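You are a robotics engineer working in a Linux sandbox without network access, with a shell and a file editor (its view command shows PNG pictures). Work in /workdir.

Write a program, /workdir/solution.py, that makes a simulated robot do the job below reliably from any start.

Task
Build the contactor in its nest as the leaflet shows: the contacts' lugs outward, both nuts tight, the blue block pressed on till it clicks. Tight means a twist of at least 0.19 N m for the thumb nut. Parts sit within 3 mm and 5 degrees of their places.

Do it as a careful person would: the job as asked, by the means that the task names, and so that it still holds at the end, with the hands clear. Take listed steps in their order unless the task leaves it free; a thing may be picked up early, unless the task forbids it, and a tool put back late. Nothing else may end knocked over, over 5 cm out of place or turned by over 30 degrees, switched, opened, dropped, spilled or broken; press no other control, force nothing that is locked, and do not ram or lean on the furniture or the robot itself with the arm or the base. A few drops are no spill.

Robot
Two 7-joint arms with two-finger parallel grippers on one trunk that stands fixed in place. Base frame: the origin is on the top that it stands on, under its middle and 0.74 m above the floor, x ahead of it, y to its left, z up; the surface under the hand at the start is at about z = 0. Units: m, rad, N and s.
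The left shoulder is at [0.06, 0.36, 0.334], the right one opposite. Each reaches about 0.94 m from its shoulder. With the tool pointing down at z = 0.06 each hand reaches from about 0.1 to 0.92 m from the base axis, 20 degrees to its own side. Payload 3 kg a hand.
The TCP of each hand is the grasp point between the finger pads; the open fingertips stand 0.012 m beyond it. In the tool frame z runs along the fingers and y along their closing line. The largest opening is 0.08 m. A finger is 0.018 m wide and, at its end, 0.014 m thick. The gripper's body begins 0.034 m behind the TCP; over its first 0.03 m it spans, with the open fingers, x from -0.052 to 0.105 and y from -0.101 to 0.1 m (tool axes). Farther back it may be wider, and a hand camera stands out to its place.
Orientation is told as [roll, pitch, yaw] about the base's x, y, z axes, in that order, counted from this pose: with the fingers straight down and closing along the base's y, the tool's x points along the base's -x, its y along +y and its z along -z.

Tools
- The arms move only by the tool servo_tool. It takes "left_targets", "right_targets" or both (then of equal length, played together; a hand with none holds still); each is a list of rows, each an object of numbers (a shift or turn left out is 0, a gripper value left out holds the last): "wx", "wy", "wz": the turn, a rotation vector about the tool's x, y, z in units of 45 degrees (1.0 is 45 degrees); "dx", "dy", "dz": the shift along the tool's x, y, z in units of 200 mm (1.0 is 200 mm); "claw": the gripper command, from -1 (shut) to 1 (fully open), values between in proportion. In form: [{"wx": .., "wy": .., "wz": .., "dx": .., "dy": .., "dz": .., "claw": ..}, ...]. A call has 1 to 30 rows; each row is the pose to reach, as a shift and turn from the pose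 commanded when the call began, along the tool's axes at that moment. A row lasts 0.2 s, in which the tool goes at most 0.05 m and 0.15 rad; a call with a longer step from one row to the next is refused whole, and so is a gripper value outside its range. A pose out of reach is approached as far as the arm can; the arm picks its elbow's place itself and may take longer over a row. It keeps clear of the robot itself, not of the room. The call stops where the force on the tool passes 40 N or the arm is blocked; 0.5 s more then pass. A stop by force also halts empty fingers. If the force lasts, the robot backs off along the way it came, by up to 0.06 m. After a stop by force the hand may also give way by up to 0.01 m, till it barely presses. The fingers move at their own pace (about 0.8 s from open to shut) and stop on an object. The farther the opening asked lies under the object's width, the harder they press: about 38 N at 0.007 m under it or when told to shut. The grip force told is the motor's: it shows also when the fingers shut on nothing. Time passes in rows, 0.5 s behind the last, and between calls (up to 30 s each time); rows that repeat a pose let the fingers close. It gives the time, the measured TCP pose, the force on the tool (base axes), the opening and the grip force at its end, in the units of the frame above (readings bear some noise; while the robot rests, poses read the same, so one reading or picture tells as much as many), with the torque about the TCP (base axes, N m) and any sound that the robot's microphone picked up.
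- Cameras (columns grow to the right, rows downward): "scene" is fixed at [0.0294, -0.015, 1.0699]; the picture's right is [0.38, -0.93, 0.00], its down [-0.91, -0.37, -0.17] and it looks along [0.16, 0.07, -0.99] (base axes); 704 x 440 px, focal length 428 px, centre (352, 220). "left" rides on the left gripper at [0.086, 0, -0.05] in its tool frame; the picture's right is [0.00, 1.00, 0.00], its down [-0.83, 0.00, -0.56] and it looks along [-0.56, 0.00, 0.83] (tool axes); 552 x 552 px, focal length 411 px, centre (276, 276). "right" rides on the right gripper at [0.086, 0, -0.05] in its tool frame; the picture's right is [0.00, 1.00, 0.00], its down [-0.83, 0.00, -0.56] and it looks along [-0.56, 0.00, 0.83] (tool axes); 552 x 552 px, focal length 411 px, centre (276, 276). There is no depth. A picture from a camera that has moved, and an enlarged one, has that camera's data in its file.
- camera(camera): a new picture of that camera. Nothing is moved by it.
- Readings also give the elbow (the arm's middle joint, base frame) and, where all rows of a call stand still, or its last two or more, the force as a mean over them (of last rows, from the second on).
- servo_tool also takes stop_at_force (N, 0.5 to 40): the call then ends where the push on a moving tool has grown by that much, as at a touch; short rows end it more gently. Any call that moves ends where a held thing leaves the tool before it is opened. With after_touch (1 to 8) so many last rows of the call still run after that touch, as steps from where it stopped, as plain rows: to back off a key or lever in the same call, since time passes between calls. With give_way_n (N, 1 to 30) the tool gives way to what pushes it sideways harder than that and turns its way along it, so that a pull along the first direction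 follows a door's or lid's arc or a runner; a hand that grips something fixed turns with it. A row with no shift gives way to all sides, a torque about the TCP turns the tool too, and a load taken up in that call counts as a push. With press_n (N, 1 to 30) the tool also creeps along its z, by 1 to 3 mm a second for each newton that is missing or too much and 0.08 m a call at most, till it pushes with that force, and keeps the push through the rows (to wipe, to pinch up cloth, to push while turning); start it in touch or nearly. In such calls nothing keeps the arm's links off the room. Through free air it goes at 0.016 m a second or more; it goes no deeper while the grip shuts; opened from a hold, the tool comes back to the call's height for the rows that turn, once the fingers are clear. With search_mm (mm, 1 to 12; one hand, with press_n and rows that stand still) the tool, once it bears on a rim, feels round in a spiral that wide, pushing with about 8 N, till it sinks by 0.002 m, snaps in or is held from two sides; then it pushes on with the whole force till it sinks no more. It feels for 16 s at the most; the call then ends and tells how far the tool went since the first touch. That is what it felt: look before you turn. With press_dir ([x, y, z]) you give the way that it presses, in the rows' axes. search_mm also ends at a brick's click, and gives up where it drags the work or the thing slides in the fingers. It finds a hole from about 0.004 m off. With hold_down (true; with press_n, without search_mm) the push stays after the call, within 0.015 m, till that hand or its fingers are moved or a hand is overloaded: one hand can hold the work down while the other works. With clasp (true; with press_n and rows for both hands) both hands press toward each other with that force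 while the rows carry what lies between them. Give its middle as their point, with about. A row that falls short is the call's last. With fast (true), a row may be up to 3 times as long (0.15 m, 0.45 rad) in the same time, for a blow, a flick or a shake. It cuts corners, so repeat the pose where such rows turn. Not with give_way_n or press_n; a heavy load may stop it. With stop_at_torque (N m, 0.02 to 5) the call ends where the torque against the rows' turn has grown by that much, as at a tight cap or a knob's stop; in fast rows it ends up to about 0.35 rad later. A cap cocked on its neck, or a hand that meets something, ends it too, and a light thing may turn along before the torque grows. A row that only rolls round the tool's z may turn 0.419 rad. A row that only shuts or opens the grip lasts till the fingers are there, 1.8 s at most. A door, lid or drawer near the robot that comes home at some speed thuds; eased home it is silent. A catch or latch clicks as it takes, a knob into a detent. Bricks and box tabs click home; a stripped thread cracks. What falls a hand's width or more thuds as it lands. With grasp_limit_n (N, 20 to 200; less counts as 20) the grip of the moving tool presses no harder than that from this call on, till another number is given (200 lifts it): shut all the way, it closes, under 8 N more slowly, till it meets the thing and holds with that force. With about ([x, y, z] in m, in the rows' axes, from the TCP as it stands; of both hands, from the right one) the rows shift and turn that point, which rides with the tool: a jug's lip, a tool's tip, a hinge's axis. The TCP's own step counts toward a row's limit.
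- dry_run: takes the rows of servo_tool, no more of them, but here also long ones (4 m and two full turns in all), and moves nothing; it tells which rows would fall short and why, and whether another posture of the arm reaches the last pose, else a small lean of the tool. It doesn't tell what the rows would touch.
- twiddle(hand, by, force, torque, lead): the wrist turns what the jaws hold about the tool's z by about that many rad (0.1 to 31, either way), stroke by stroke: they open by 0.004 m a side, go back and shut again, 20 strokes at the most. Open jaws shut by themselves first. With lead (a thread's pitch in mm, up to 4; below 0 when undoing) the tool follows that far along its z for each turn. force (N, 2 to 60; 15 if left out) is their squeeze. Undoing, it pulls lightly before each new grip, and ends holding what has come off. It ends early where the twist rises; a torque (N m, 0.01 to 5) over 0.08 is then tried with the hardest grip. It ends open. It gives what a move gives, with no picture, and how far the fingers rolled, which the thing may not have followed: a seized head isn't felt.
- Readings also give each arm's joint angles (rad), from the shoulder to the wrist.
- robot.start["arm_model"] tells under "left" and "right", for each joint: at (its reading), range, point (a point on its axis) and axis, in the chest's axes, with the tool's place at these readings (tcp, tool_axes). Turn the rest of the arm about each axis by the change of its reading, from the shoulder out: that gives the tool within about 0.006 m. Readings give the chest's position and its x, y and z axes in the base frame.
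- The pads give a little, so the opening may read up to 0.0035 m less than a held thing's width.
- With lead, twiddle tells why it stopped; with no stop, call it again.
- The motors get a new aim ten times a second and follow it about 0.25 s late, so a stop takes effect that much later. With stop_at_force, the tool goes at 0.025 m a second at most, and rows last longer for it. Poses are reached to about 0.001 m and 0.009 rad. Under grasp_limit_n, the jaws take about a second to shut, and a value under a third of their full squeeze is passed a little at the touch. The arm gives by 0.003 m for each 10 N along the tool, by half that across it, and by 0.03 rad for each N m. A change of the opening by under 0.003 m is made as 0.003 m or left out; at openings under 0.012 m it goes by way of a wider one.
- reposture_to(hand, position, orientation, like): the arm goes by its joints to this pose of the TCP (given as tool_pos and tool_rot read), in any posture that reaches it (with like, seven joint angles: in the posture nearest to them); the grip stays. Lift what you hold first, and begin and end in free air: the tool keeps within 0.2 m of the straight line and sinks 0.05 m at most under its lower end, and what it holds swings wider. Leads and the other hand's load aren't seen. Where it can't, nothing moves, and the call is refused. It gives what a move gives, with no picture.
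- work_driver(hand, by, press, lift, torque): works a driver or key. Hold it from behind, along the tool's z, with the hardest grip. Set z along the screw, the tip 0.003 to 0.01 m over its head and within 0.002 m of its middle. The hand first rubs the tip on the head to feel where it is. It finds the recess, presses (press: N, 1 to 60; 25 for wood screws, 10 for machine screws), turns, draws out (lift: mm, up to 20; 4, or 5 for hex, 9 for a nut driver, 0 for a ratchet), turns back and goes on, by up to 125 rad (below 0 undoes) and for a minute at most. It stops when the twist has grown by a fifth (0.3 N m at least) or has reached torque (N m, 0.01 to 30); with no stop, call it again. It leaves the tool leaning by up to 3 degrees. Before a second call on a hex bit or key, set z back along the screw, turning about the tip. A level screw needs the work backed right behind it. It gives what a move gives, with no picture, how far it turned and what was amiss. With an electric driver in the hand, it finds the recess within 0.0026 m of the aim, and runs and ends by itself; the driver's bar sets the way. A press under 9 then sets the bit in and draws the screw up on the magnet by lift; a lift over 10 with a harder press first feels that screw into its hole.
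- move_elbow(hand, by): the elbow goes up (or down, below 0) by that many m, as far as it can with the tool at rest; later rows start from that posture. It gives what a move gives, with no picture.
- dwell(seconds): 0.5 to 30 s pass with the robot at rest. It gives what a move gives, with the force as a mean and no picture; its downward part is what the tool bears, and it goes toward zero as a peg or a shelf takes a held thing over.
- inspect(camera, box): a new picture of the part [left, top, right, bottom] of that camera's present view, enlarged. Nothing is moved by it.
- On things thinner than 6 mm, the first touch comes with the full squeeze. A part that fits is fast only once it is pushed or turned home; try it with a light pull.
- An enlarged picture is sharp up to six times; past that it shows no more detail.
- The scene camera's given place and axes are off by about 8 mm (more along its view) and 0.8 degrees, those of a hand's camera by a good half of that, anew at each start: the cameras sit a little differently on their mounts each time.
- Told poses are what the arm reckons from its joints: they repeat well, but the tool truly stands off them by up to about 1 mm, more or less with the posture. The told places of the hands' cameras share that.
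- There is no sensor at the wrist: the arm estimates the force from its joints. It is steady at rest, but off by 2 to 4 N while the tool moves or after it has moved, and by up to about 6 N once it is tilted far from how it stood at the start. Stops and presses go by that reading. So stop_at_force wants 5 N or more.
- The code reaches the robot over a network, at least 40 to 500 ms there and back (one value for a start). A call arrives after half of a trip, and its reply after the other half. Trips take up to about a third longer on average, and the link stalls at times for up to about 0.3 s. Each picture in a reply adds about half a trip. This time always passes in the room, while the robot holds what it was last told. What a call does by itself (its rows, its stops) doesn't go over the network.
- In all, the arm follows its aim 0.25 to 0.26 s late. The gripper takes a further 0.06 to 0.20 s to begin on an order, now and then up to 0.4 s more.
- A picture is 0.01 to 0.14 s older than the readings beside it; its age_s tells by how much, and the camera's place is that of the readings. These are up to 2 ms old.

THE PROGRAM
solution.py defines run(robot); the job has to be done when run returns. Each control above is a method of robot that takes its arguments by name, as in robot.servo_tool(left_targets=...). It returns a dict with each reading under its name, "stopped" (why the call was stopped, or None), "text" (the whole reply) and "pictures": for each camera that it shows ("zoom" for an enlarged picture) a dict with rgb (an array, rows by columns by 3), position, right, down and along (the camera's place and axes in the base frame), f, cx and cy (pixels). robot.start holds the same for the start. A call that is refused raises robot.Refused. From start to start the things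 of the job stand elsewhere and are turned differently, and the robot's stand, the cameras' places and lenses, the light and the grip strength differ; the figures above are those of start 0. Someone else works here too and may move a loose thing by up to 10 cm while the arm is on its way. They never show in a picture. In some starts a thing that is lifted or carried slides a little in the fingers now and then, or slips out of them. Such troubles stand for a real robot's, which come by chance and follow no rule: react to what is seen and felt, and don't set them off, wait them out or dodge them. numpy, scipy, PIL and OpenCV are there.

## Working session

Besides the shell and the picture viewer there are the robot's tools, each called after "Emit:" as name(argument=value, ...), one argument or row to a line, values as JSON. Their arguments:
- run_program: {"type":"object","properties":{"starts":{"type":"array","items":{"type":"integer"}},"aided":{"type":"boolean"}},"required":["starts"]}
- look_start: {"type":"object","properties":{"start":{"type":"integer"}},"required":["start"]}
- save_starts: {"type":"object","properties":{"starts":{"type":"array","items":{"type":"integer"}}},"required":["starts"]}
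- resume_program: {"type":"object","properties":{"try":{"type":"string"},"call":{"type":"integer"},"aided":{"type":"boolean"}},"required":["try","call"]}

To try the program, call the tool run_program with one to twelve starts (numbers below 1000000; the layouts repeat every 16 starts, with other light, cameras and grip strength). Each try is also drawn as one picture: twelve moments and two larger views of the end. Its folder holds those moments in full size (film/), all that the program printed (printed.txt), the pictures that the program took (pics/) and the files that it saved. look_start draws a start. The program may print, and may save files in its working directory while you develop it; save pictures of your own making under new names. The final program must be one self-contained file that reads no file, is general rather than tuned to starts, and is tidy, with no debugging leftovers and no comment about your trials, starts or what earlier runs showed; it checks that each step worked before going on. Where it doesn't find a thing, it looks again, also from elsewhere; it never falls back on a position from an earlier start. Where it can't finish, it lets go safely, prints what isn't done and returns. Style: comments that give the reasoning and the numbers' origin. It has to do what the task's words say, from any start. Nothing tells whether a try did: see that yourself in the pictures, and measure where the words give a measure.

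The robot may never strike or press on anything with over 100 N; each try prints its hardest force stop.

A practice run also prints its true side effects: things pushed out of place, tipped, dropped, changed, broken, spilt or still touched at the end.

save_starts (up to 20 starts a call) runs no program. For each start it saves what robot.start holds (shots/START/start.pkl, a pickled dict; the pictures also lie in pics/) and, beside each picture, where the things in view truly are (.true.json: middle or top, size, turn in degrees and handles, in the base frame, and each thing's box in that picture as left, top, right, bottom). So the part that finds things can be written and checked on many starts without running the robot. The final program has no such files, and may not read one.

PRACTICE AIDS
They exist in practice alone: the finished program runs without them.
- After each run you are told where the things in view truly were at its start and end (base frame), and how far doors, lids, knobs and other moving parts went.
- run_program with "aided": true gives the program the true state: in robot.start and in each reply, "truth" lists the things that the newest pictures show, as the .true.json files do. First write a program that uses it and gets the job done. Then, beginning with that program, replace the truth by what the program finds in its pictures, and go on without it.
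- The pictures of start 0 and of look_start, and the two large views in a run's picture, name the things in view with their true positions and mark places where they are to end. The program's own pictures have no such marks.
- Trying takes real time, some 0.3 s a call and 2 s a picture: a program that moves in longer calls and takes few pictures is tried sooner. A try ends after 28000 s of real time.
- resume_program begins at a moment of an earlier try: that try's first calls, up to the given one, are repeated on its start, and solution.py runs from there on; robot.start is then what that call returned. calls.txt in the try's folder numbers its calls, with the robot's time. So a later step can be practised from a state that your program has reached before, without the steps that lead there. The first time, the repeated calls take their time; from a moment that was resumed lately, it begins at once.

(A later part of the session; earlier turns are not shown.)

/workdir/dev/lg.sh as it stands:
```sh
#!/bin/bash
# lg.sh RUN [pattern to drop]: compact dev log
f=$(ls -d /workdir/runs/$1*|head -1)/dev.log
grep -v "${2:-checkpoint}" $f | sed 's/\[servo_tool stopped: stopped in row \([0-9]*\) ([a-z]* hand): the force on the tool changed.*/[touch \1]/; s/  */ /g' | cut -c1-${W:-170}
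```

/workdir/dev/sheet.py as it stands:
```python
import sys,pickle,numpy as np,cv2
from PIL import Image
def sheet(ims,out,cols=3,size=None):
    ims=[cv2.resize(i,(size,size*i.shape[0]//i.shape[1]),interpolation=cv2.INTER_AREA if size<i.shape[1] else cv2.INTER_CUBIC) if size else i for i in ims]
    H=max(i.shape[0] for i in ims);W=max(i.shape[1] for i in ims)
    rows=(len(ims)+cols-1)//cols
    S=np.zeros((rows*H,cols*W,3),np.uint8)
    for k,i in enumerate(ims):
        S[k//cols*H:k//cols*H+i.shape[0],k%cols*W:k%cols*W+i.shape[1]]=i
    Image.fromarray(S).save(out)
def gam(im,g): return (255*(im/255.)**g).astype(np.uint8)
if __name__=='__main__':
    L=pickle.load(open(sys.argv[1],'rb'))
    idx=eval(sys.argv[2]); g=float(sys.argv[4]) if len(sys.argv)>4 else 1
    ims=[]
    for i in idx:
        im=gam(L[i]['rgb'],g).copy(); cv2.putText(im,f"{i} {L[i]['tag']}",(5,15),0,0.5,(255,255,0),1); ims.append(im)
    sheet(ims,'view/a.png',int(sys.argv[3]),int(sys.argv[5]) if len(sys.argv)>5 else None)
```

```bash
cd /workdir && for s in 5 14 4; do echo "=== $s"; dev/lg.sh 020_start$s/ | tail -n 22 | grep -v "File\|^ *[a-z]"; done; ls runs | tail -12
```

```text
=== 5
=== 14
=== 4
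017_start0
017_start2
018_start2
019_start2
020_start1
020_start14
020_start3
020_start4
020_start5
020_start6
020_start7
020_start8grep: /workdir/runs/020_start5/calls.txt/dev.log: Not a directory
grep: /workdir/runs/020_start14/calls.txt/dev.log: Not a directory
grep: /workdir/runs/020_start4/calls.txt/dev.log: Not a directory
```

```bash
cd /workdir && cat > dev/lg.sh <<'E'
#!/bin/bash
# lg.sh RUN [pattern to drop]: compact dev log
f=/workdir/runs/$1/dev.log
grep -v "${2:-checkpoint}" $f | grep -v '^ *File\|^    [a-z(]\|^$' | sed 's/\[servo_tool stopped: stopped in row \([0-9]*\) ([a-z]* hand): the force on the tool changed.*/[touch \1]/; s/  */ /g' | cut -c1-${W:-170}
E
for s in 5 14 4; do echo "=== $s"; dev/lg.sh 020_start$s | tail -n 14 ; done; ls runs/020_start5 runs/020_start5/film; tail -5 runs/020_start5/calls.txt | cut -c1-400
```

```text
=== 5
 57 gauge left -1.7 5.7 -0.1 -0.1 0.4 0.1 frame 248.1 -200.7 0.1 0.0 -0.0 90.4 nest -0.0 0.0 -0.0 0.0 0.0 0.0
 57 stock leaflet (551,-171,-0) 90d missing {} 18 [('contact', '(373,-589,0) -96d'), ('rail', '(173,-35,-0) 153d'), ('contact', '(397,-465,0) -98d'), ('contact', '(159,-1
 59 PICK contact left (159,-159,-0) -177d w 2.9 hand (156,-142,26) -177d tilt 15 -> MAT (140,-120,0) 120d drop 0
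 69 took 0.8 0.6 0.6 -0.2 0.3 -0.0 z 0.9 sup 0.89 open 1.9 pic 28
 73 held 0.7 0.6 0.4 -0.3 0.3 -0.1 sup 0.61 open 1.9 pic 29
 73 gone nut (230,-508,0) -0d pic 29
 75 [touch 5]
 80 PICK bridge left (402,-251,0) 159d w 45.8 hand (402,-251,17) 159d -> MAT (400,20,0) 150d drop 0
 87 took -0.2 0.3 0.2 0.1 0.1 0.4 z 0.6 sup 0.91 open 45.0 pic 32
 88 [servo_tool stopped: stopped in row 4 (left hand): the held thing left the tool; the commanded pose is now the ]
 88 >> Setback: the left arm stopped on its way: stopped in row 4 (left hand): the held thing left the tool; the commanded pose is now the measured one
 90 >> Traceback (most recent call last):
TypeError: list indices must be integers or slices, not numpy.bool
 90 END real 163 cpu 26
=== 14
 59 stock leaflet (596,115,-0) 91d missing {} 18 [('contact', '(401,139,0) 60d'), ('block', '(529,-203,-0) -0d'), ('contact', '(354,-280,0) 66d'), ('contact', '(383,-131,
 61 PICK contact left (401,139,0) 60d w 20.8 hand (415,131,16) 150d tilt 15 -> MAT (200,-100,0) 60d drop 0
 70 took 0.4 0.6 -1.0 -0.1 -0.1 -0.8 z 0.6 sup 0.92 open 20.4 pic 29
 74 held 0.2 0.6 -1.2 -0.1 -0.1 -0.7 sup 0.81 open 20.4 pic 30
 76 [touch 5]
 84 [dry] row 7, 8, 9 (row 7: the arm would meet the other arm; short by 0.008 m and 0.017 rad; another p
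 86 [dry] row 12, 13, 14, 15, 16, 17, 18 (row 12: the arm would meet the other arm; short by 0.018 m and 
 87 PICK bridge right (197,211,0) 31d w 15.8 hand (203,202,19) -59d tilt 15 -> MAT (120,100,0) 0d drop 0
 97 took 0.5 -0.2 -0.9 0.2 0.0 -0.2 z 0.6 sup 0.91 open 14.9 pic 34
 100 [servo_tool stopped: stopped in row 3 (right hand): the held thing left the tool; the commanded pose is now the]
 100 >> Setback: the right arm stopped on its way: stopped in row 3 (right hand): the held thing left the tool; the commanded pose is now the measured one
 102 >> Traceback (most recent call last):
TypeError: list indices must be integers or slices, not numpy.bool
 102 END real 181 cpu 27
=== 4
 325 off -0.3 -0.1 18.9 0.2 -0.1 -0.1 frame sup 0.80 F [0.2, -0.3, 0.6]
 327 held 0.4 0.1 -0.1 0.1 0.0 -0.1 sup 0.84 open 2.0 pic 104
 327 off -0.3 -0.4 14.3 0.2 -0.2 -0.2 frame sup 0.76 F [0.7, -0.1, 0.9]
 329 held 0.4 0.0 -0.2 0.1 0.1 -0.2 sup 0.83 open 2.0 pic 105
 329 off -0.2 0.1 1.2 0.1 -0.2 0.2 frame sup 0.74 F [-0.1, -0.3, -0.7]
 332 SITS contact 1.1 -0.5 1.4 -0.6 -0.9 0.6 sup 0.83 pic 106
 333 [dry] row 7, 8 (row 7: the arm would meet the robot's body; short by 0.024 m and 0.0 rad; no clear po
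 335 PICK contact left (476,-120,0) -88d w 20.8 hand (462,-121,15) -178d -> MAT (460,-180,0) -90d drop 0
 342 took -0.5 0.2 0.4 -0.2 -0.4 0.7 z 0.2 sup 0.84 open 20.4 pic 108
 343 [servo_tool stopped: stopped in row 4 (left hand): the held thing left the tool; the commanded pose is now the ]
 343 >> Setback: the left arm stopped on its way: stopped in row 4 (left hand): the held thing left the tool; the commanded pose is now the measured one
 345 >> Traceback (most recent call last):
TypeError: list indices must be integers or slices, not numpy.bool
 345 END real 473 cpu 49
runs/020_start5:
calls.txt
dev.log
film
film.png
pics
printed.txt
rec.pkl
solution.py
state

runs/020_start5/film:
00_0s.png
01_14s.png
02_27s.png
03_39s.png
04_51s.png
05_62s.png
06_81s.png
07_93s.png
08_117s.png
09_133s.png
10_149s.png
11_159s.png
86 153.5 s servo_tool
87 153.9 s camera
88 156.1 s servo_tool
89 157.7 s servo_tool
90 159.2 s servo_tool
```

```bash
cd /workdir && cat src/10_geometry.py src/20_models.py src/25_shapes.py
```

```text
"""Builds the contactor in its nest, in the leaflet's order.

The hand cameras do all the looking.  Every thing has a small solid model, and
the model's edges are fitted to the pictures: to find a part on the mat, to see
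how it lies in the fingers, to see where its seat is, and to check that it sits.
Parts that cannot be taken straight to their seat (too near an arm's foot, the
leaflet or the frame, or too far off) are first fetched to a free spot.

Poses are 4 x 4 matrices in metres.  Models and grips are written in millimetres.
"""
import itertools
from collections import Counter, namedtuple
from functools import cached_property, lru_cache

import cv2
import numpy as np
from scipy.optimize import least_squares
from scipy.spatial.transform import Rotation

MM = 0.001
DEG = np.pi / 180
BOTH = (-1, 1)
inv = np.linalg.inv
norm = np.linalg.norm


class Trouble(Exception):
    """A step did not work; the text says what was seen or felt."""


# ---------------------------------------------------------------- geometry

def turn(x=0.0, y=0.0, z=0.0):
    return Rotation.from_rotvec([x, y, z]).as_matrix()


def pose(place=(0, 0, 0), axes=np.eye(3)):
    T = np.eye(4)
    T[:3, :3], T[:3, 3] = axes, place
    return T


def flat(x=0.0, y=0.0, z=0.0, yaw=0.0):
    return pose((x, y, z), turn(z=yaw))


def twist(step):
    """The pose made of a shift and a rotation vector, six numbers in all."""
    return pose(step[:3], turn(*step[3:]))


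def untwist(T):
    return np.r_[T[:3, 3], Rotation.from_matrix(T[:3, :3]).as_rotvec()]


def carry(T, points):
    return np.asarray(points) @ T[:3, :3].T + T[:3, 3]


def unit(v):
    return v / np.maximum(norm(v, axis=-1, keepdims=True), 1e-12)


def wrap(angle, period=2 * np.pi):
    return (angle + period / 2) % period - period / 2


def yaw_of(T):
    return np.arctan2(T[1, 0], T[0, 0])


def tilt_of(T):
    return np.arccos(np.clip(T[2, 2], -1, 1))


def raised(T, height):
    return flat(z=height) @ T


def lattice(*steps):
    """The poses made of all combinations of these shifts (mm) and turns (degrees), along and about x, y and z."""
    values = np.array(list(itertools.product(*(np.atleast_1d(step) for step in steps)))) * np.repeat([MM, DEG], 3)
    poses = np.tile(np.eye(4), (len(values), 1, 1))
    poses[:, :3, :3], poses[:, :3, 3] = Rotation.from_rotvec(values[:, 3:]).as_matrix(), values[:, :3]
    return poses


def span(count, stride):
    return np.arange(-int(count), count + 1) * stride


def spread(*values):
    """Standard deviations of a pose: three in mm, then three in degrees."""
    return np.array(values, float) * np.repeat([MM, DEG], 3)


# ------------------------------------------------------------ solid models
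# A model is a list of pieces.  A piece may have a convex body ("corners" and
# "planes"), sharp "edges", and "wires": centre lines with a radius, whose
# outline depends on where they are seen from.

def prism(low, high):
    low, high = np.array(low, float) * MM, np.array(high, float) * MM
    sides = unit(np.cross(np.roll(low, -1, 0) - low, high - low))
    planes = np.vstack([np.c_[sides, (sides * low).sum(1)],
                        [0, 0, -1, -low[0, 2]], [0, 0, 1, high[0, 2]]])
    edges = [np.stack([rim, np.roll(rim, -1, 0)], 1) for rim in (low, high)]
    return {"planes": planes, "corners": np.vstack([low, high]),
            "edges": np.concatenate(edges + [np.stack([low, high], 1)])}


def box(x, y, length, width, z0, z1, top=None):
    """An upright box about (x, y); top gives its upper size where it tapers."""
    def rim(a, b, z):
        return [(x + i * a / 2, y + j * b / 2, z) for i, j in ((1, -1), (1, 1), (-1, 1), (-1, -1))]
    return prism(rim(length, width, z0), rim(*(top or (length, width)), z1))


def circle(x, y, diameter, z, count):
    angles = np.arange(count) * 2 * np.pi / count
    return np.c_[x + diameter / 2 * np.cos(angles), y + diameter / 2 * np.sin(angles), np.full(count, z)]


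def hoop(x, y, diameter, z, wire=0.0):
    """A level circle: the rim of a bore or, with a wire radius, a turn of a spring."""
    count = max(12, int(1.5 * diameter))
    rim = circle(x, y, diameter / np.cos(np.pi / count), z, count) * MM
    return {"wires": [(a, b, wire * MM) for a, b in zip(rim, np.roll(rim, -1, 0))]}


def rod(x, y, diameter, z0, z1):
    body = prism(circle(x, y, diameter, z0, 8), circle(x, y, diameter, z1, 8))
    axis = np.array([(x, y, z0), (x, y, z1)]) * MM
    return {"planes": body["planes"], "corners": body["corners"], "wires": [(*axis, diameter / 2 * MM)]}


def pin(x, y, z0, z1):
    """Pins and studs are all 5 mm thick and taper to 3 mm at the tip."""
    return [rod(x, y, 5, z0, z1 - 2), hoop(x, y, 5, z0), hoop(x, y, 3, z1)]


def square_ring(outer, inner, z0, z1):
    middle, wall = (outer + inner) / 4, (outer - inner) / 2
    return ([box(s * middle, 0, wall, outer, z0, z1) for s in BOTH]
            + [box(0, s * middle, inner, wall, z0, z1) for s in BOTH])


class Shape:
    """A model, with points strewn along all of its edges."""

    def __init__(self, pieces, spacing=1.5):
        bodies = [p for p in pieces if "planes" in p]
        most = max(len(p["planes"]) for p in bodies)
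        self.planes = np.array([np.resize(p["planes"], (most, 4)) for p in bodies])
        self.hulls = [p["corners"] for p in bodies]
        self.low, self.high = np.vstack(self.hulls).min(0), np.vstack(self.hulls).max(0)
        self.middle = (self.low + self.high) / 2

        def strew(a, b, radius=0.0):
            count = max(1, int(norm(b - a) / (spacing * MM)))
            points = a + np.outer((np.arange(count) + 0.5) / count, b - a)
            return np.c_[points, np.tile(np.r_[unit(b - a), radius], (count, 1))]

        marks = [strew(a, b, s * radius) for p in pieces for a, b, radius in p.get("wires", ())
                 for s in (BOTH if radius else (1,))]
        for a, b in (edge for p in pieces for edge in p.get("edges", ())):
            # Where pieces join flush there is no edge: two or all four of the
            # quarters round the line are then filled.
            line = strew(a, b)
            u = unit(np.cross(b - a, (1, 0, 0) if abs(line[0, 5]) > 0.7 else (0, 0, 1)))
            v = np.cross(line[0, 3:6], u)
            filled = sum(self.holds(line[:, :3] + 0.25 * MM * (i * u + j * v)) for i in BOTH for j in BOTH)
            marks.append(line[(filled < 2) | (filled == 3)])
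        marks = np.vstack(marks)
        self.points, self.tangents, self.radii = marks[:, :3], marks[:, 3:6], marks[:, 6:]

    def holds(self, points):
        return ((self.planes[..., :3] @ points.T - self.planes[..., 3:]).max(1) < 0).any(0).astype(int)

    def near(self, point, margin):
        return bool(((point > self.low - margin) & (point < self.high + margin)).all())

    def outline(self, eye):
        return self.points + self.radii * unit(np.cross(self.tangents, self.points - eye))

    def hides(self, points, eye):
        """Which points have this body between them and the eye (shrunk a little, to spare its own edges)."""
        rays = unit(points - eye)
        near = norm(np.cross(rays, self.middle - eye), axis=1) < norm(self.high - self.low) / 2
        gap = self.planes[..., 3:] - 0.15 * MM - self.planes[..., :3] @ points[near].T
        rate = self.planes[..., :3] @ (eye - points[near]).T
        cut = gap / np.where(abs(rate) < 1e-12, 1e-12, rate)
        enter = np.where(rate <= -1e-12, cut, 0).max(1)
        leave = np.where(rate > -1e-12, cut, 1).min(1)
        hidden = np.zeros(len(points), bool)
        hidden[near] = (enter < leave).any(0)
        return hidden


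# All sizes below were measured in hand-camera pictures taken from several sides.
# Each model has its origin under its middle, on the face that it stands on.

def frame_model():
    """The magnet frame as it stands in the nest, 6 mm over the mat; x runs from wall to wall."""
    pieces = [box(0, 0, 132, 89.8, 6, 12), box(0, 0, 18, 18, 12, 44), box(0, 0, 18, 18, 44, 46, (16, 16))]
    for s in BOTH:
        pieces += [box(s * 55.05, 0, 21.9, 89.8, 12, 50), box(s * 58.35, 0, 15.3, 89.8, 50, 66),
                   box(0, s * 43.1, 88.2, 3.6, 12, 21.8), box(s * 37, 0, 7.8, 17.8, 12, 45.9)]
        pieces += pin(s * 58, 0, 66, 119.6)
        for t in BOTH:
            pieces += [box(s * 47.4, t * 27.8, 6.6, 34.2, 50, 66)] + pin(s * 58, t * 30, 66, 74)
    return pieces


def nest_model():
    pieces = [box(0, 0, 184, 110, 0, 6)]
    for s, t in itertools.product(BOTH, BOTH):
        pieces += [box(s * 70.5, t * 42.5, 8, 22, 6, 18), box(s * 59, t * 49.5, 15, 8, 6, 18)]
    return pieces


def coil_model():
    return square_ring(42, 19.4, 0, 2.5) + square_ring(37.8, 19.4, 2.5, 25.4) + square_ring(42, 19.4, 25.4, 27.9)


def spring_model():
    # The body is what a mask of the mat shows of it; the turns hide too little to matter.
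    body = prism(circle(0, 0, 31.6, 0, 16), circle(0, 0, 31.6, 14, 16))
    return [{"planes": body["planes"] * (1, 1, 1, 0), "corners": body["corners"]},
            *(hoop(0, 0, 29, z, 1.3) for z in (1.3, 7, 12.7))]


def carrier_model():
    pieces = [box(0, 0, 81.8, 19.6, 0, 7), box(0, 0, 100, 19.9, 7, 12.2)]
    for x in (-30, 0, 30):
        pieces += [box(x, 0, 13.8, 17.8, 12.2, 28.4), box(x, 0, 5, 13.9, 28.4, 37.5),
                   box(x, 0, 5, 13.9, 37.5, 39.9, (3.1, 12))]
    return pieces


def rail_model():
    pieces = [box(0, 0, 131.9, 25.9, 0, 9.9)]
    for s in BOTH:
        pieces += [hoop(s * 58, 0, 6.1, 9.9), box(s * 15, 0, 6.3, 25.6, 9.9, 13.9),
                   box(s * 43.1, 0, 2.5, 25.6, 9.9, 13.9)]
    return pieces + [piece for x in (-30, 0, 30) for piece in pin(x, 0, 9.9, 22)]


def contact_model():
    """The origin is in the bore; the lug stands at -y, the silver pad lies at +y."""
    return [box(0, -1, 20.8, 33.9, 0, 2.9), box(0, -16.5, 20.8, 2.9, 2.9, 18.9),
            hoop(0, 0, 6.4, 2.9), hoop(0, 10, 8, 3.2)]


def bridge_model():
    return ([box(s * 5.5, 0, 4.8, 45.8, 0, 2.9) for s in BOTH] + [box(0, s * 15.3, 6.2, 15.2, 0, 2.9) for s in BOTH]
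            + [box(s * 7.03, 0, 1.74, 45.8, 2.9, 10.9) for s in BOTH])


def chute_model():
    pieces = [box(0, 0, 132, 49.9, 26.2, 31.9), box(0, 0, 22, 12, 31.9, 38.5)]
    for s in BOTH:
        pieces += [box(s * 56.55, 0, 18.9, 49.9, 0, 26.2), box(s * 15, 0, 2.9, 49.8, 7, 26.2),
                   hoop(s * 58, 0, 6.4, 31.9)]
    return pieces


def nut_model():
    body = prism(circle(0, 0, 24.4, 4, 16), circle(0, 0, 24.4, 14, 16))
    return [{**rod(0, 0, 24.4, 4, 14), "planes": body["planes"], "corners": body["corners"]}, rod(0, 0, 12, 0, 4),
            hoop(0, 0, 24.4, 4), hoop(0, 0, 24.4, 14), hoop(0, 0, 5.6, 14)]


def block_model():
    return [box(0, 0, 39.8, 32, 0, 26.2)] + [hoop(s * 11, t * 9, diameter, z) for s in BOTH for t in BOTH
                                             for diameter, z in ((8.6, 26.2), (5.4, 28.2))]


def skin(pieces, spacing):
    """Points all over the faces of box-like pieces."""
    points = []
    for low, high in (piece["corners"].reshape(2, 4, 3) for piece in pieces):
        sizes = norm([high[1] - high[0], high[2] - high[1], high[0] - low[0]], axis=1)
        shares = np.array(list(itertools.product(*(np.linspace(0, 1, int(s / spacing / MM) + 2) for s in sizes))))
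        u, v, w = shares[(shares % 1 == 0).any(1)].T[..., None]
        below, above = (rim[0] + u * (rim[1] - rim[0]) + v * (rim[2] - rim[1]) for rim in (low, high))
        points.append(below + w * (above - below))
    return np.vstack(points)


def leaflet_model():
    """A tent board; x runs along its ridge."""
    return [box(0, 0, 416, 180, 0, 265, (416, 2))]


def finger_model(opening, extra=0.0):
    """Both fingers in the hand's frame: origin at the TCP, z up the hand, x toward the camera."""
    def rim(side, width, thickness, z):
        near, far = opening / 2, opening / 2 + thickness + extra
        ends = (near, far, far, near) if side > 0 else (-far, -near, -near, -far)
        return [(i * (width / 2 + extra), y, z) for i, y in zip((1, 1, -1, -1), ends)]
    return [prism(rim(s, *low), rim(s, *high)) for s in BOTH
            for low, high in (((18, 14.5, -12), (22, 26, 21)), ((22, 26, 21), (22, 26, 34)))]


def palm_model():
    """The gripper's body, its cable box, the camera with its bracket, and the flange."""
    return [box(0, 0, 40, 200, 34, 50, (54, 204)), box(0, 0, 54, 204, 50, 105), box(-41, 0, 22, 28, 44, 83),
            box(44, 0, 34, 20, 76, 100), box(70, 0, 18, 20, 68, 90), box(93, 0, 30, 28, 49, 84),
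            box(0, 0, 84, 84, 105, 135), box(0, 0, 110, 110, 135, 250)]


SHAPES = {"frame": Shape(frame_model(), 2.5), "nest": Shape(nest_model(), 3),
          "stand": Shape(frame_model() + nest_model(), 3), "leaflet": Shape(leaflet_model(), 5),
          "coil": Shape(coil_model()), "spring": Shape(spring_model()), "carrier": Shape(carrier_model()),
          "rail": Shape(rail_model()), "contact": Shape(contact_model(), 1), "bridge": Shape(bridge_model(), 1),
          "chute": Shape(chute_model()), "nut": Shape(nut_model(), 1), "block": Shape(block_model())}

# The turn after which a thing looks the same again, in degrees; round things have none.
PERIODS = {"stand": 180, "leaflet": 180, "coil": 90, "spring": 0, "carrier": 180, "rail": 180,
           "contact": 360, "bridge": 180, "chute": 180, "nut": 0, "block": 180}

# Typical colours, as log(red / green) and log(blue / green).
TINTS = {"stand": (0.02, -0.03), "coil": (0.1, -0.2), "spring": (-0.05, -0.03), "carrier": (1.0, -0.05),
         "rail": (0.02, -0.03), "contact": (0.5, -0.35), "bridge": (0.55, -0.35), "chute": (0.05, -0.12),
         "nut": (0.25, -0.85), "block": (-0.3, 0.35)}
```

```bash
cd /workdir && cat src/30_vision.py; cat dev/ov.py dev/h.py
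```

```text
# ---------------------------------------------------------- fitting models

class Thing:
    """A model at a pose.  An imprint tells for each edge point how far beside it (pixels),
    and how clearly, an earlier picture from the same side showed its edge."""

    def __init__(self, kind, T, imprint=None, shape=None):
        self.kind, self.T, self.imprint, self.shape = kind, T, imprint, shape or SHAPES[kind]

    def corners(self):
        return carry(self.T, np.vstack(self.shape.hulls))

    def top(self):
        return self.corners()[:, 2].max()

    def freedom(self, slide, rise, spin):
        """The spread of its pose as it lies on the mat: it may slide and spin, but hardly rise or tilt."""
        up = abs(self.T[2, :3])
        spin *= bool(PERIODS[self.kind] or up[2] < 0.9)
        return spread(*(slide + (rise - slide) * up), *(spin * up))


class View:
    """A picture, the camera's pose as told, and (T) its pose as best known."""

    def __init__(self, picture, mount=np.eye(4)):
        axes = np.array([picture["right"], picture["down"], picture["along"]]).T
        self.told = pose(picture["position"], Rotation.from_matrix(axes).as_matrix())
        self.T = self.told @ mount
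        self.rgb, self.f = picture["rgb"], picture["f"]
        self.centre = np.array([picture["cx"], picture["cy"]]) - 0.5
        self.size = np.array(self.rgb.shape[1::-1])
        self.fingers = []
        # The root lifts the edges of the black frame; the blur calms the grain.
        self.image = cv2.GaussianBlur(np.sqrt(self.rgb.astype(np.float32) / 255), (0, 0), 0.9)

    @cached_property
    def tint(self):
        rgb = cv2.GaussianBlur(self.rgb.astype(np.float32), (0, 0), 1) + 6
        return np.log(rgb[..., ::2] / rgb[..., 1:2])

    @cached_property
    def grain(self):
        """The edges' directions, as doubled angles, so that it does not matter which side is the brighter."""
        dx, dy = (cv2.Sobel(self.image, cv2.CV_32F, *order, scale=0.25) for order in ((1, 0), (0, 1)))
        field = np.dstack([(dx * dx - dy * dy).sum(2), (2 * dx * dy).sum(2)])
        return field / ((dx * dx + dy * dy).sum(2, keepdims=True) + 0.04 ** 2)

    @cached_property
    def solid(self):
        """1 where the picture does not show the mat.  Shade and glare pale its green, but keep the hue."""
        green = (self.tint[..., 0] < -0.12) & (abs(self.tint[..., 1] + 0.05) < 0.2)
        mat = np.median(self.tint[green], 0) if green.any() else np.array([-0.25, -0.05])
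        depth, hue = self.tint @ mat / (mat @ mat), self.tint @ (mat[1], -mat[0]) / norm(mat)
        odd = np.float32(np.hypot((depth - 1) / 0.55, hue / 0.14))
        # A strong colour bleeds onto the mat beside it: there the outline is taken at half its strength.
        bled = (odd < 0.45 * cv2.dilate(odd, disc(3))) & (cv2.erode(odd, disc(3)) < 1)
        mask = np.uint8((odd > 1) & ~bled)
        # Bores, and the spring's inside, count as part of the thing round them.
        mask = cv2.morphologyEx(mask, cv2.MORPH_CLOSE, np.ones((3, 3), np.uint8))
        for outline in cv2.findContours(mask, cv2.RETR_LIST, cv2.CHAIN_APPROX_SIMPLE)[0]:
            if cv2.contourArea(outline) < (0.035 * self.scale(self.ground(outline.mean((0, 1))))) ** 2:
                cv2.drawContours(mask, [outline], 0, 1, cv2.FILLED)
        return mask

    def project(self, points):
        local = carry(inv(self.T), points)
        return local[..., :2] / np.maximum(local[..., 2:], 1e-3) * self.f + self.centre

    def inside(self, pixels, border=0):
        return ((pixels >= border) & (pixels <= self.size - 1 - border)).all(-1)

    def ground(self, pixels, height=0.0):
        """Where the rays through these pixels meet a level plane."""
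        local = (np.asarray(pixels, float) - self.centre) / self.f
        rays = np.concatenate([local, np.ones_like(local[..., :1])], -1) @ self.T[:3, :3].T
        return self.T[:3, 3] + rays * (height - self.T[2, 3]) / np.minimum(rays[..., 2:], -1e-3)

    def scale(self, point):
        """Pixels per metre at that point."""
        return self.f / norm(point - self.T[:3, 3])

    def visible(self, thing, others):
        """The numbers of the thing's edge points that nothing hides."""
        eye = self.T[:3, 3]
        points = carry(thing.T, thing.shape.outline(carry(inv(thing.T), eye)))
        keep = np.flatnonzero(self.inside(self.project(points), 4) & (thing.imprint is None or thing.imprint[:, 1] > 0.7))
        for other in dict.fromkeys([thing, *self.fingers, *others]):
            back = inv(other.T)
            keep = keep[~other.shape.hides(carry(back, points[keep]), carry(back, eye))]
        return keep

    def measure(self, thing, keep, reach):
        """Edge points in the model's frame, their pixels and normals, and what seek finds within reach (mm)."""
        points = thing.shape.outline(carry(inv(thing.T), self.T[:3, 3]))[keep]
        pixels = self.project(carry(thing.T, points))
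        along = unit(self.project(carry(thing.T, points + 1e-4 * thing.shape.tangents[keep])) - pixels)
        normals = np.c_[-along[:, 1], along[:, 0]]
        beside = 0 if thing.imprint is None else thing.imprint[keep, :1]
        reach = max(2.0, reach * MM * self.scale(carry(thing.T, thing.shape.middle)))
        return points, pixels, normals, *self.seek(pixels + beside * normals, normals, reach)

    def seek(self, pixels, normals, reach):
        """Looks along each normal for a colour step: gives its offset and its clearness (0 to 1)."""
        steps = np.arange(-int(reach) - 2, int(reach) + 3)
        lines = pixels[:, None] + steps[:, None] * normals[:, None]
        along = np.c_[normals[:, 1], -normals[:, 0]][:, None]
        colours = sum(cv2.remap(self.image, (lines + k * along).astype(np.float32), None, cv2.INTER_LINEAR,
                                borderMode=cv2.BORDER_REPLICATE) for k in (-3, -1, 1, 3)) / 4
        slope = norm(colours[:, 2:] - colours[:, :-2], axis=2)
        before, peak, after, steps = slope[:, :-2], slope[:, 1:-1], slope[:, 2:], steps[2:-2]
        # Near steps are preferred to strong ones, as a part shows many parallel edges.
        merit = ((peak >= before) & (peak > after)) * peak / (peak + 0.06) * np.exp(-(steps / (0.85 * reach)) ** 2)
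        best = np.arange(len(pixels)), merit.argmax(1)
        before, peak, after = before[best], peak[best], after[best]
        fraction = np.clip(0.5 * (before - after) / np.minimum(before - 2 * peak + after, -1e-9), -0.5, 0.5)
        return steps[best[1]] + fraction, (merit[best] > 0) * np.clip((peak - 0.012) / 0.03, 0, 1)


def fit(views, things, others=(), reaches=(2, 1.2, 0.7, 0.5), view_spread=None, mount_spread=None):
    """Moves things, and cameras too, till the models' edges lie on the pictures' edges.

    things maps each thing to how far it may be from where it is thought to be (None: it is known).
    With view_spread each camera pose is corrected, with mount_spread all of them alike as well.
    reaches are the widths of the search, in mm, round by round.  others only hide edges.
    Gives the mount's correction.
    """
    movers = list(things) + list(views)
    spreads = list(things.values()) + [view_spread] * len(views) + [mount_spread]
    prior = np.concatenate([np.full(6, 1e-8) if s is None else np.maximum(s, 1e-8) for s in spreads]) ** -2
    first = [mover.T for mover in movers]
    state = np.zeros(len(prior))
    for number, reach in enumerate(reaches):
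        if number % 3 == 0:
            shown = {(view, thing): view.visible(thing, [*things, *others]) for view in views for thing in things}
        rows, misses, weights, softness = [], [], [], []
        for (view, thing), keep in shown.items():
            if len(keep) == 0:
                continue
            points, pixels, normals, offsets, clearness = view.measure(thing, keep, reach)
            scale = view.scale(carry(thing.T, points.mean(0)))
            # An edge in the picture spans a plane with the camera; the point has to lie in it.
            planes = unit(np.c_[normals, -(((pixels - view.centre) * normals).sum(1) + offsets) / view.f])
            relative = inv(view.T) @ thing.T
            seen, own = carry(relative, points), planes @ relative[:3, :3]
            row = np.zeros((len(keep), len(movers) + 1, 6))
            row[:, movers.index(thing)] = np.c_[own, np.cross(points, own)]
            row[:, movers.index(view)] = row[:, -1] = -np.c_[planes, np.cross(seen, planes)]
            rows.append(row.reshape(len(keep), -1))
            misses.append((planes * seen).sum(1))
            # Bevels blur an edge by about 0.3 mm, and no edge is better than a pixel.
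            weights.append(clearness / max(0.3 * MM, 1 / scale) ** 2)
            softness.append(np.full(len(keep), max(0.35 * reach * MM, 0.7 / scale)))
        if not rows:
            break
        rows, misses, weights, softness = (np.concatenate(v) for v in (rows, misses, weights, softness))
        step = np.zeros(len(state))
        for _ in range(5):
            robust = weights / (1 + ((misses + rows @ step) / softness) ** 2)
            step = -np.linalg.solve(rows.T @ (robust[:, None] * rows) + np.diag(prior),
                                    rows.T @ (robust * misses) + prior * state)
        state += step
        for i, mover in enumerate(movers):
            mount = twist(state[-6:]) if mover in views else np.eye(4)
            mover.T = first[i] @ mount @ twist(state[6 * i:6 * i + 6])
    return twist(state[-6:])


def support(view, thing, others=()):
    """The share of a thing's visible edges that the picture bears out."""
    keep = view.visible(thing, others)
    if len(keep) < 12:
        return 0.0
    *_, offsets, clearness = view.measure(thing, keep, 0.7)
    near = max(1.0, 0.35 * MM * view.scale(carry(thing.T, thing.shape.middle))) if thing.imprint is None else 0.7
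    return float(np.mean(clearness * (abs(offsets) < near)))


def imprint_of(view, thing, others):
    keep, imprint = view.visible(thing, others), np.zeros((len(thing.shape.points), 2))
    if len(keep):
        *_, offsets, clearness = view.measure(thing, keep, 0.7)
        imprint[keep] = np.c_[offsets, clearness * (abs(offsets) < 2)]
    return imprint


def scan(view, thing, poses, others, blur):
    """Rates many poses of a thing at once, by how well edges in the picture run along the model's."""
    keep = view.visible(thing, others)
    if len(keep) == 0:
        return np.zeros(len(poses))
    keep = keep[::max(1, len(keep) // 400)]
    field = cv2.GaussianBlur(view.grain, (0, 0), max(0.7, blur * MM * view.scale(thing.T[:3, 3])))
    poses = inv(view.T) @ np.array(poses)
    points = thing.shape.outline(carry(inv(thing.T), view.T[:3, 3]))[keep]
    ends = [(points + k * thing.shape.tangents[keep]) @ poses[:, :3, :3].transpose(0, 2, 1) + poses[:, None, :3, 3]
            for k in (0, 1e-4)]
    pixels, ahead = (e[..., :2] / e[..., 2:] * view.f + view.centre for e in ends)
    along = unit(ahead - pixels)
    found = cv2.remap(field, pixels.astype(np.float32), None, cv2.INTER_LINEAR)
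    return (found[..., 0] * (along[..., 1] ** 2 - along[..., 0] ** 2)
            - found[..., 1] * 2 * along[..., 0] * along[..., 1]).mean(1)


def best_fit(view, thing, poses, freedom, others, blur, count=5):
    """Fits a thing from where it is and from the most promising of many poses; gives the best support and pose.

    One fit alone may latch on to the wrong one of several parallel edges.  blur is half the poses' spacing, in mm.
    """
    rated = []
    for T in [thing.T, *poses[np.argsort(-scan(view, thing, poses, others, blur))[:count]]]:
        trial = Thing(thing.kind, T, thing.imprint)
        fit([view], {trial: freedom}, others, np.array([2, 1.4, 1, 0.7, 0.5, 0.4]) * blur)
        rated.append((support(view, trial, others), trial.T))
    return max(rated, key=rating_of)


# overlay: ov.py RUN pic[,pic..] [zoom] [cols] [crop x0,y0,x1,y1]
exec(open('/workdir/dev/h.py').read())
run=glob.glob('/workdir/runs/'+sys.argv[1]+'*')[0]; REC=pickle.load(open(run+'/rec.pkl','rb'))
k=float(sys.argv[3]) if len(sys.argv)>3 else 1; ims=[]
for n in eval('['+sys.argv[2]+']'):
    f=sorted(glob.glob(f'{run}/pics/*.png'),key=lambda f:int(os.path.basename(f).split('_')[0]))[n-(0 if glob.glob(f'{run}/pics/000_scene.png') else 2)]; v=View(loadpic(f)); rs=[r for r in REC if r['pic']==n]
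    im=cv2.resize(gam(v.rgb,0.7),None,fx=k,fy=k,interpolation=cv2.INTER_CUBIC)
    if rs and 'zoom' not in f:
        r=rs[-1]; v.T=r['T']; v.fingers=[Thing('fingers',r['fingers'],None,finger_shape(round(r['opening'])))]
        th=[Thing(*t) for t in r['things']]
        (os.environ.get('ONLY') or draw(v,th[r['n']:],th,im,k,(255,255,0))); draw(v,th[:r['n']],th,im,k,(0,255,255))
    if len(sys.argv)>5:
        a,b,c,d=(int(x*k) for x in eval(sys.argv[5])); im=im[b:d,a:c].copy()
    cv2.putText(im,str(n),(5,15),0,0.5,(255,255,255),1); ims.append(im)
sheet(ims,'/workdir/view/a.png',int(sys.argv[4]) if len(sys.argv)>4 else min(3,len(ims)))
# dev helper: loads the current sources
import glob,sys,pickle,json,time,os
sys.path.insert(0,'/workdir/dev')
for _f in sorted(glob.glob('/workdir/src/*.py')): exec(compile(open(_f).read(),_f,'exec'))
from sheet import sheet,gam
from PIL import Image
np.set_printoptions(precision=3,suppress=True,linewidth=200)
def loadpic(path):
    p=json.load(open(path[:-4]+'.json')); p['rgb']=np.array(Image.open(path).convert('RGB')); return p
def draw(view,things,others=(),im=None,k=1,col=(255,0,255)):
    if im is None: im=cv2.resize(gam(view.rgb,0.7),None,fx=k,fy=k,interpolation=cv2.INTER_CUBIC)
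    for t in things:
        keep=view.visible(t,[*things,*others])
        if len(keep):
            px=view.measure(t,keep,1)[1]
            for p in ((px+0.5)*k-0.5).round().astype(int):
                if 0<=p[0]<im.shape[1] and 0<=p[1]<im.shape[0]: im[p[1],p[0]]=col
    return im
def pp(T): 
    return f"({T[0,3]*1e3:.1f},{T[1,3]*1e3:.1f},{T[2,3]*1e3:.1f}) yaw {yaw_of(T)/DEG:.1f} tilt {tilt_of(T)/DEG:.1f}"
def recview(run,r):
    fs=sorted(glob.glob(f'{run}/pics/*.png'),key=lambda f:int(os.path.basename(f).split('_')[0]))
    v=View(loadpic(fs[r['pic']-(0 if glob.glob(f'{run}/pics/000_scene.png') else 2)])); v.T=r['T']
    v.fingers=[Thing('fingers',r['fingers'],None,finger_shape(round(r['opening'])))]; return v
def f6(T): return ' '.join(f'{v:.1f}' for v in untwist(T) / spread(1, 1, 1, 1, 1, 1))
```

```bash
cd /workdir && echo == 1; dev/lg.sh 020_start1 | tail -n 22 | head -19; echo == 3;  dev/lg.sh 020_start3 | tail -n 14 | head -11; echo == 6; dev/lg.sh 020_start6 | sed -n 1,60p
```

```text
== 1
 117 held 0.5 -0.3 0.9 -0.1 -0.3 -0.1 sup 0.85 open 41.8 pic 40
 117 off 0.2 -0.4 36.8 0.3 -0.1 0.1 frame sup 0.76 F [1.0, -1.0, 0.3]
 118 [touch 24]
 119 held 0.5 -0.3 0.9 -0.1 -0.3 -0.1 sup 0.77 open 41.8 pic 41
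 119 off 0.2 0.3 0.2 -0.2 -0.3 0.2 frame sup 0.71 F [0.3, -0.7, 1.0]
 122 SITS coil -0.1 -0.5 1.7 0.2 0.1 0.1 sup 0.82 pic 42
 123 PICK spring right (124,-29,-0) -0d w 31.6 hand (124,-29,16) -40d -> (-0,-0,40) -100d drop 0.0
 130 took -0.2 -0.7 -0.3 0.3 -0.2 -0.0 z 0.2 sup 0.61 open 31.0 pic 44
 134 held -0.1 -0.7 -0.3 0.2 -0.3 -0.0 sup 0.59 open 31.0 pic 45
 134 off -0.5 1.1 22.0 -0.2 -0.5 0.2 frame sup 0.83 F [1.5, -0.7, 0.8]
 136 held 0.0 -0.8 -0.3 0.2 -0.3 -0.0 sup 0.57 open 31.0 pic 46
 136 off -0.3 1.0 13.7 0.1 -0.2 0.2 frame sup 0.83 F [1.4, -2.7, 1.0]
 138 held 0.2 -0.8 -0.2 0.0 -0.3 -0.0 sup 0.55 open 31.0 pic 47
 138 off -0.4 -0.6 8.7 0.0 -0.2 0.2 frame sup 0.81 F [-0.3, 0.2, 0.9]
 140 held 0.3 -0.7 -0.1 0.0 -0.1 -0.0 sup 0.60 open 30.7 pic 48
 140 off 0.5 -0.2 -0.3 0.1 0.0 0.3 frame sup 0.83 F [-0.8, 1.0, 5.2]
 143 SITS spring 1.9 -1.2 1.8 1.3 -0.0 0.0 sup 0.66 pic 49
 146 SITS spring -0.9 -0.4 -3.5 0.2 0.8 -0.0 sup 0.50 pic 50
 148 >> Setback: the spring does not sit in its place
== 3
 509 held -0.3 0.0 0.0 0.0 0.3 0.4 sup 0.84 open 45.2 pic 160
 509 off 0.2 -0.1 14.7 -0.0 -0.0 -0.2 frame sup 0.81 F [0.9, 1.8, -0.2]
 511 held -0.2 -0.0 0.0 0.0 0.4 0.4 sup 0.84 open 45.2 pic 161
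 511 off 0.2 -0.3 0.6 0.0 0.1 -0.1 frame sup 0.76 F [1.5, 0.1, 0.2]
 514 SITS bridge -0.9 -0.3 0.1 -0.0 0.6 -1.1 sup 0.95 pic 162
 520 PICK bridge right (216,-407,0) 101d w 15.8 hand (221,-406,20) -169d tilt 40 -> MAT (320,-300,0) 90d drop 0
 527 took -0.2 -0.2 -0.2 0.0 0.0 0.1 z -0.1 sup 0.89 open 15.2 pic 164
 531 held -0.2 -0.1 -0.3 0.0 0.0 0.3 sup 0.81 open 15.2 pic 165
 533 [touch 5]
 540 PICK bridge left (320,-300,0) 90d w 45.8 hand (320,-300,17) 90d -> (30,0,83) -0d drop 0.001
 545 >> Setback: the left arm stopped on its way: it fell short
== 6
 43 gauge right -0.2 -5.0 -0.7 -0.2 -0.4 0.2 frame 299.0 -0.6 -0.0 0.0 -0.0 89.9 nest -0.0 0.0 -0.0 0.0 0.0 -0.1
 59 gauge left -1.5 1.0 -8.5 0.0 0.1 -0.1 frame 301.3 -1.2 -0.0 0.0 -0.0 90.1 nest -0.0 0.1 -0.0 0.0 0.0 0.0
 59 stock leaflet (599,-46,-0) 90d missing {} 18 [('block', '(305,-169,-0) 143d'), ('contact', '(350,-269,0) -164d'), ('contact', '(303,-343,0) 3d'), ('rail', '(423,121,-
 61 PICK contact left (213,-143,-0) -133d w 2.9 hand (200,-133,26) 47d tilt 15 -> MAT (220,-140,0) -90d drop 0
 70 took -0.3 0.0 0.6 0.3 -0.0 0.6 z 0.4 sup 0.71 open 2.0 pic 29
 74 held -0.3 0.1 0.6 0.2 -0.0 0.6 sup 0.88 open 2.0 pic 30
 76 [touch 5]
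 84 [dry] row 6, 7, 8, 9, 10, 11 (row 6: the arm would meet the other arm; short by 0.057 m and 0.122 rad
 86 PICK coil right (28,214,-0) -3d w 42 hand (28,212,35) -93d tilt 15 -> MAT (240,240,0) 30d drop 0
 95 took -0.2 -0.5 0.5 -0.1 0.0 -0.1 z 1.2 sup 0.74 open 41.6 pic 34
 99 held -0.0 -0.5 0.6 -0.1 0.2 -0.1 sup 0.89 open 41.6 pic 35
 101 [touch 5]
 105 PICK coil right (239,240,0) 30d w 42 hand (242,235,34) -60d -> (0,0,12) -90d drop 0.0
 112 took 0.0 -0.5 1.0 -0.2 -0.0 -0.1 z 0.7 sup 0.76 open 41.9 pic 38
 116 held 0.2 -0.5 1.2 -0.2 -0.0 -0.0 sup 0.74 open 41.9 pic 39
 116 off -2.0 -2.4 49.7 -0.2 0.3 0.1 frame sup 0.38 F [-1.2, -0.4, 0.1]
 118 held 0.4 -0.5 1.4 -0.2 0.1 -0.0 sup 0.69 open 41.9 pic 40
 118 off 0.0 -0.1 41.8 -0.1 -0.5 0.1 frame sup 0.46 F [-0.4, -0.7, 0.3]
 120 held 0.5 -0.5 1.5 -0.2 0.1 -0.1 sup 0.68 open 41.9 pic 41
 120 off -0.3 -0.5 35.9 -0.1 0.2 -0.0 frame sup 0.48 F [-0.5, 0.1, -1.0]
 121 [touch 4]
 122 held 0.5 -0.5 1.5 -0.2 0.2 -0.1 sup 0.65 open 41.9 pic 42
 122 off -0.2 -0.3 34.4 -0.0 0.2 -0.1 frame sup 0.47 F [0.2, -0.1, 2.5]
 124 held 0.5 -0.5 1.5 -0.2 0.1 -0.1 sup 0.67 open 41.9 pic 43
 124 off -0.3 -0.6 36.1 -0.1 0.1 -0.1 frame sup 0.48 F [0.1, -0.5, -1.2]
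 125 [touch 3]
 126 held 0.5 -0.5 1.5 -0.2 0.2 -0.1 sup 0.62 open 41.9 pic 44
 126 off -0.4 -0.5 34.4 -0.0 0.2 -0.1 frame sup 0.46 F [-0.9, -1.9, 0.6]
 128 held 0.5 -0.5 1.5 -0.2 0.1 -0.1 sup 0.67 open 41.9 pic 45
 128 off -0.6 -0.6 36.1 -0.1 0.1 -0.1 frame sup 0.46 F [-0.4, 0.7, 0.3]
 129 [touch 4]
 130 held 0.5 -0.5 1.5 -0.2 0.2 -0.1 sup 0.63 open 41.9 pic 46
 130 off -0.6 -0.5 34.3 -0.0 0.2 -0.1 frame sup 0.47 F [-0.7, -0.5, 2.3]
 132 held 0.5 -0.5 1.5 -0.2 0.1 -0.1 sup 0.65 open 41.9 pic 47
 132 off -0.6 -0.7 36.5 -0.1 0.2 -0.1 frame sup 0.44 F [-1.0, -0.3, 0.4]
 134 held 0.5 -0.5 1.5 -0.2 0.1 -0.1 sup 0.66 open 41.9 pic 48
 134 off -0.8 1.6 35.9 -0.1 0.2 -0.0 frame sup 0.45 F [-1.5, -1.5, 0.4]
 136 held 0.4 -0.5 1.4 -0.2 0.0 -0.1 sup 0.68 open 41.9 pic 49
 136 off 0.4 0.5 36.7 -0.2 0.2 -0.1 frame sup 0.44 F [-2.1, -1.6, 0.6]
 137 [touch 4]
 138 held 0.4 -0.5 1.4 -0.2 0.1 -0.2 sup 0.66 open 41.9 pic 50
 138 off 0.4 0.8 34.3 -0.1 0.2 -0.2 frame sup 0.50 F [-1.1, -2.2, 2.8]
 139 >> Setback: the coil stops 34 mm over its seat
 144 held 0.2 -0.5 1.3 -0.2 -0.0 -0.2 sup 0.92 open 41.9 pic 51
 146 [touch 5]
 150 PICK coil right (260,201,0) 0d w 42 hand (266,201,34) 0d -> (0,0,12) 180d drop 0.0
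 157 took -0.0 -0.6 1.1 0.1 0.0 0.1 z 0.9 sup 0.77 open 41.6 pic 54
 161 held -0.0 -0.5 1.2 0.0 -0.1 -0.0 sup 0.72 open 41.6 pic 55
 161 off 3.2 -3.4 50.4 0.2 -0.3 -0.3 frame sup 0.39 F [-1.0, 1.1, -1.0]
 163 held 0.2 -0.5 1.4 0.0 0.1 -0.0 sup 0.60 open 41.6 pic 56
 163 off -0.1 0.7 42.0 0.5 0.3 0.2 frame sup 0.43 F [-0.6, -0.2, 1.1]
 165 held 0.2 -0.5 1.4 0.0 0.1 -0.0 sup 0.66 open 41.6 pic 57
 165 off 0.3 0.5 36.0 -0.3 -0.2 0.2 frame sup 0.47 F [0.7, 0.7, 1.4]
 166 [touch 4]
 167 held 0.1 -0.5 1.3 0.1 0.1 -0.0 sup 0.66 open 41.6 pic 58
 167 off -0.0 0.3 34.3 -0.3 -0.1 0.3 frame sup 0.48 F [-0.3, 0.4, 2.6]
 169 held 0.1 -0.5 1.3 0.1 0.1 -0.0 sup 0.63 open 41.6 pic 59
 169 off 0.3 0.2 36.2 -0.3 -0.2 0.2 frame sup 0.44 F [0.8, -1.3, -1.2]
 170 [touch 4]
 171 held 0.2 -0.5 1.4 0.1 0.1 -0.0 sup 0.61 open 41.6 pic 60
```

```bash
cd /workdir && python3 dev/ov.py 020_start6 39,42,57 1.2 3
```

```text
(no output)
```

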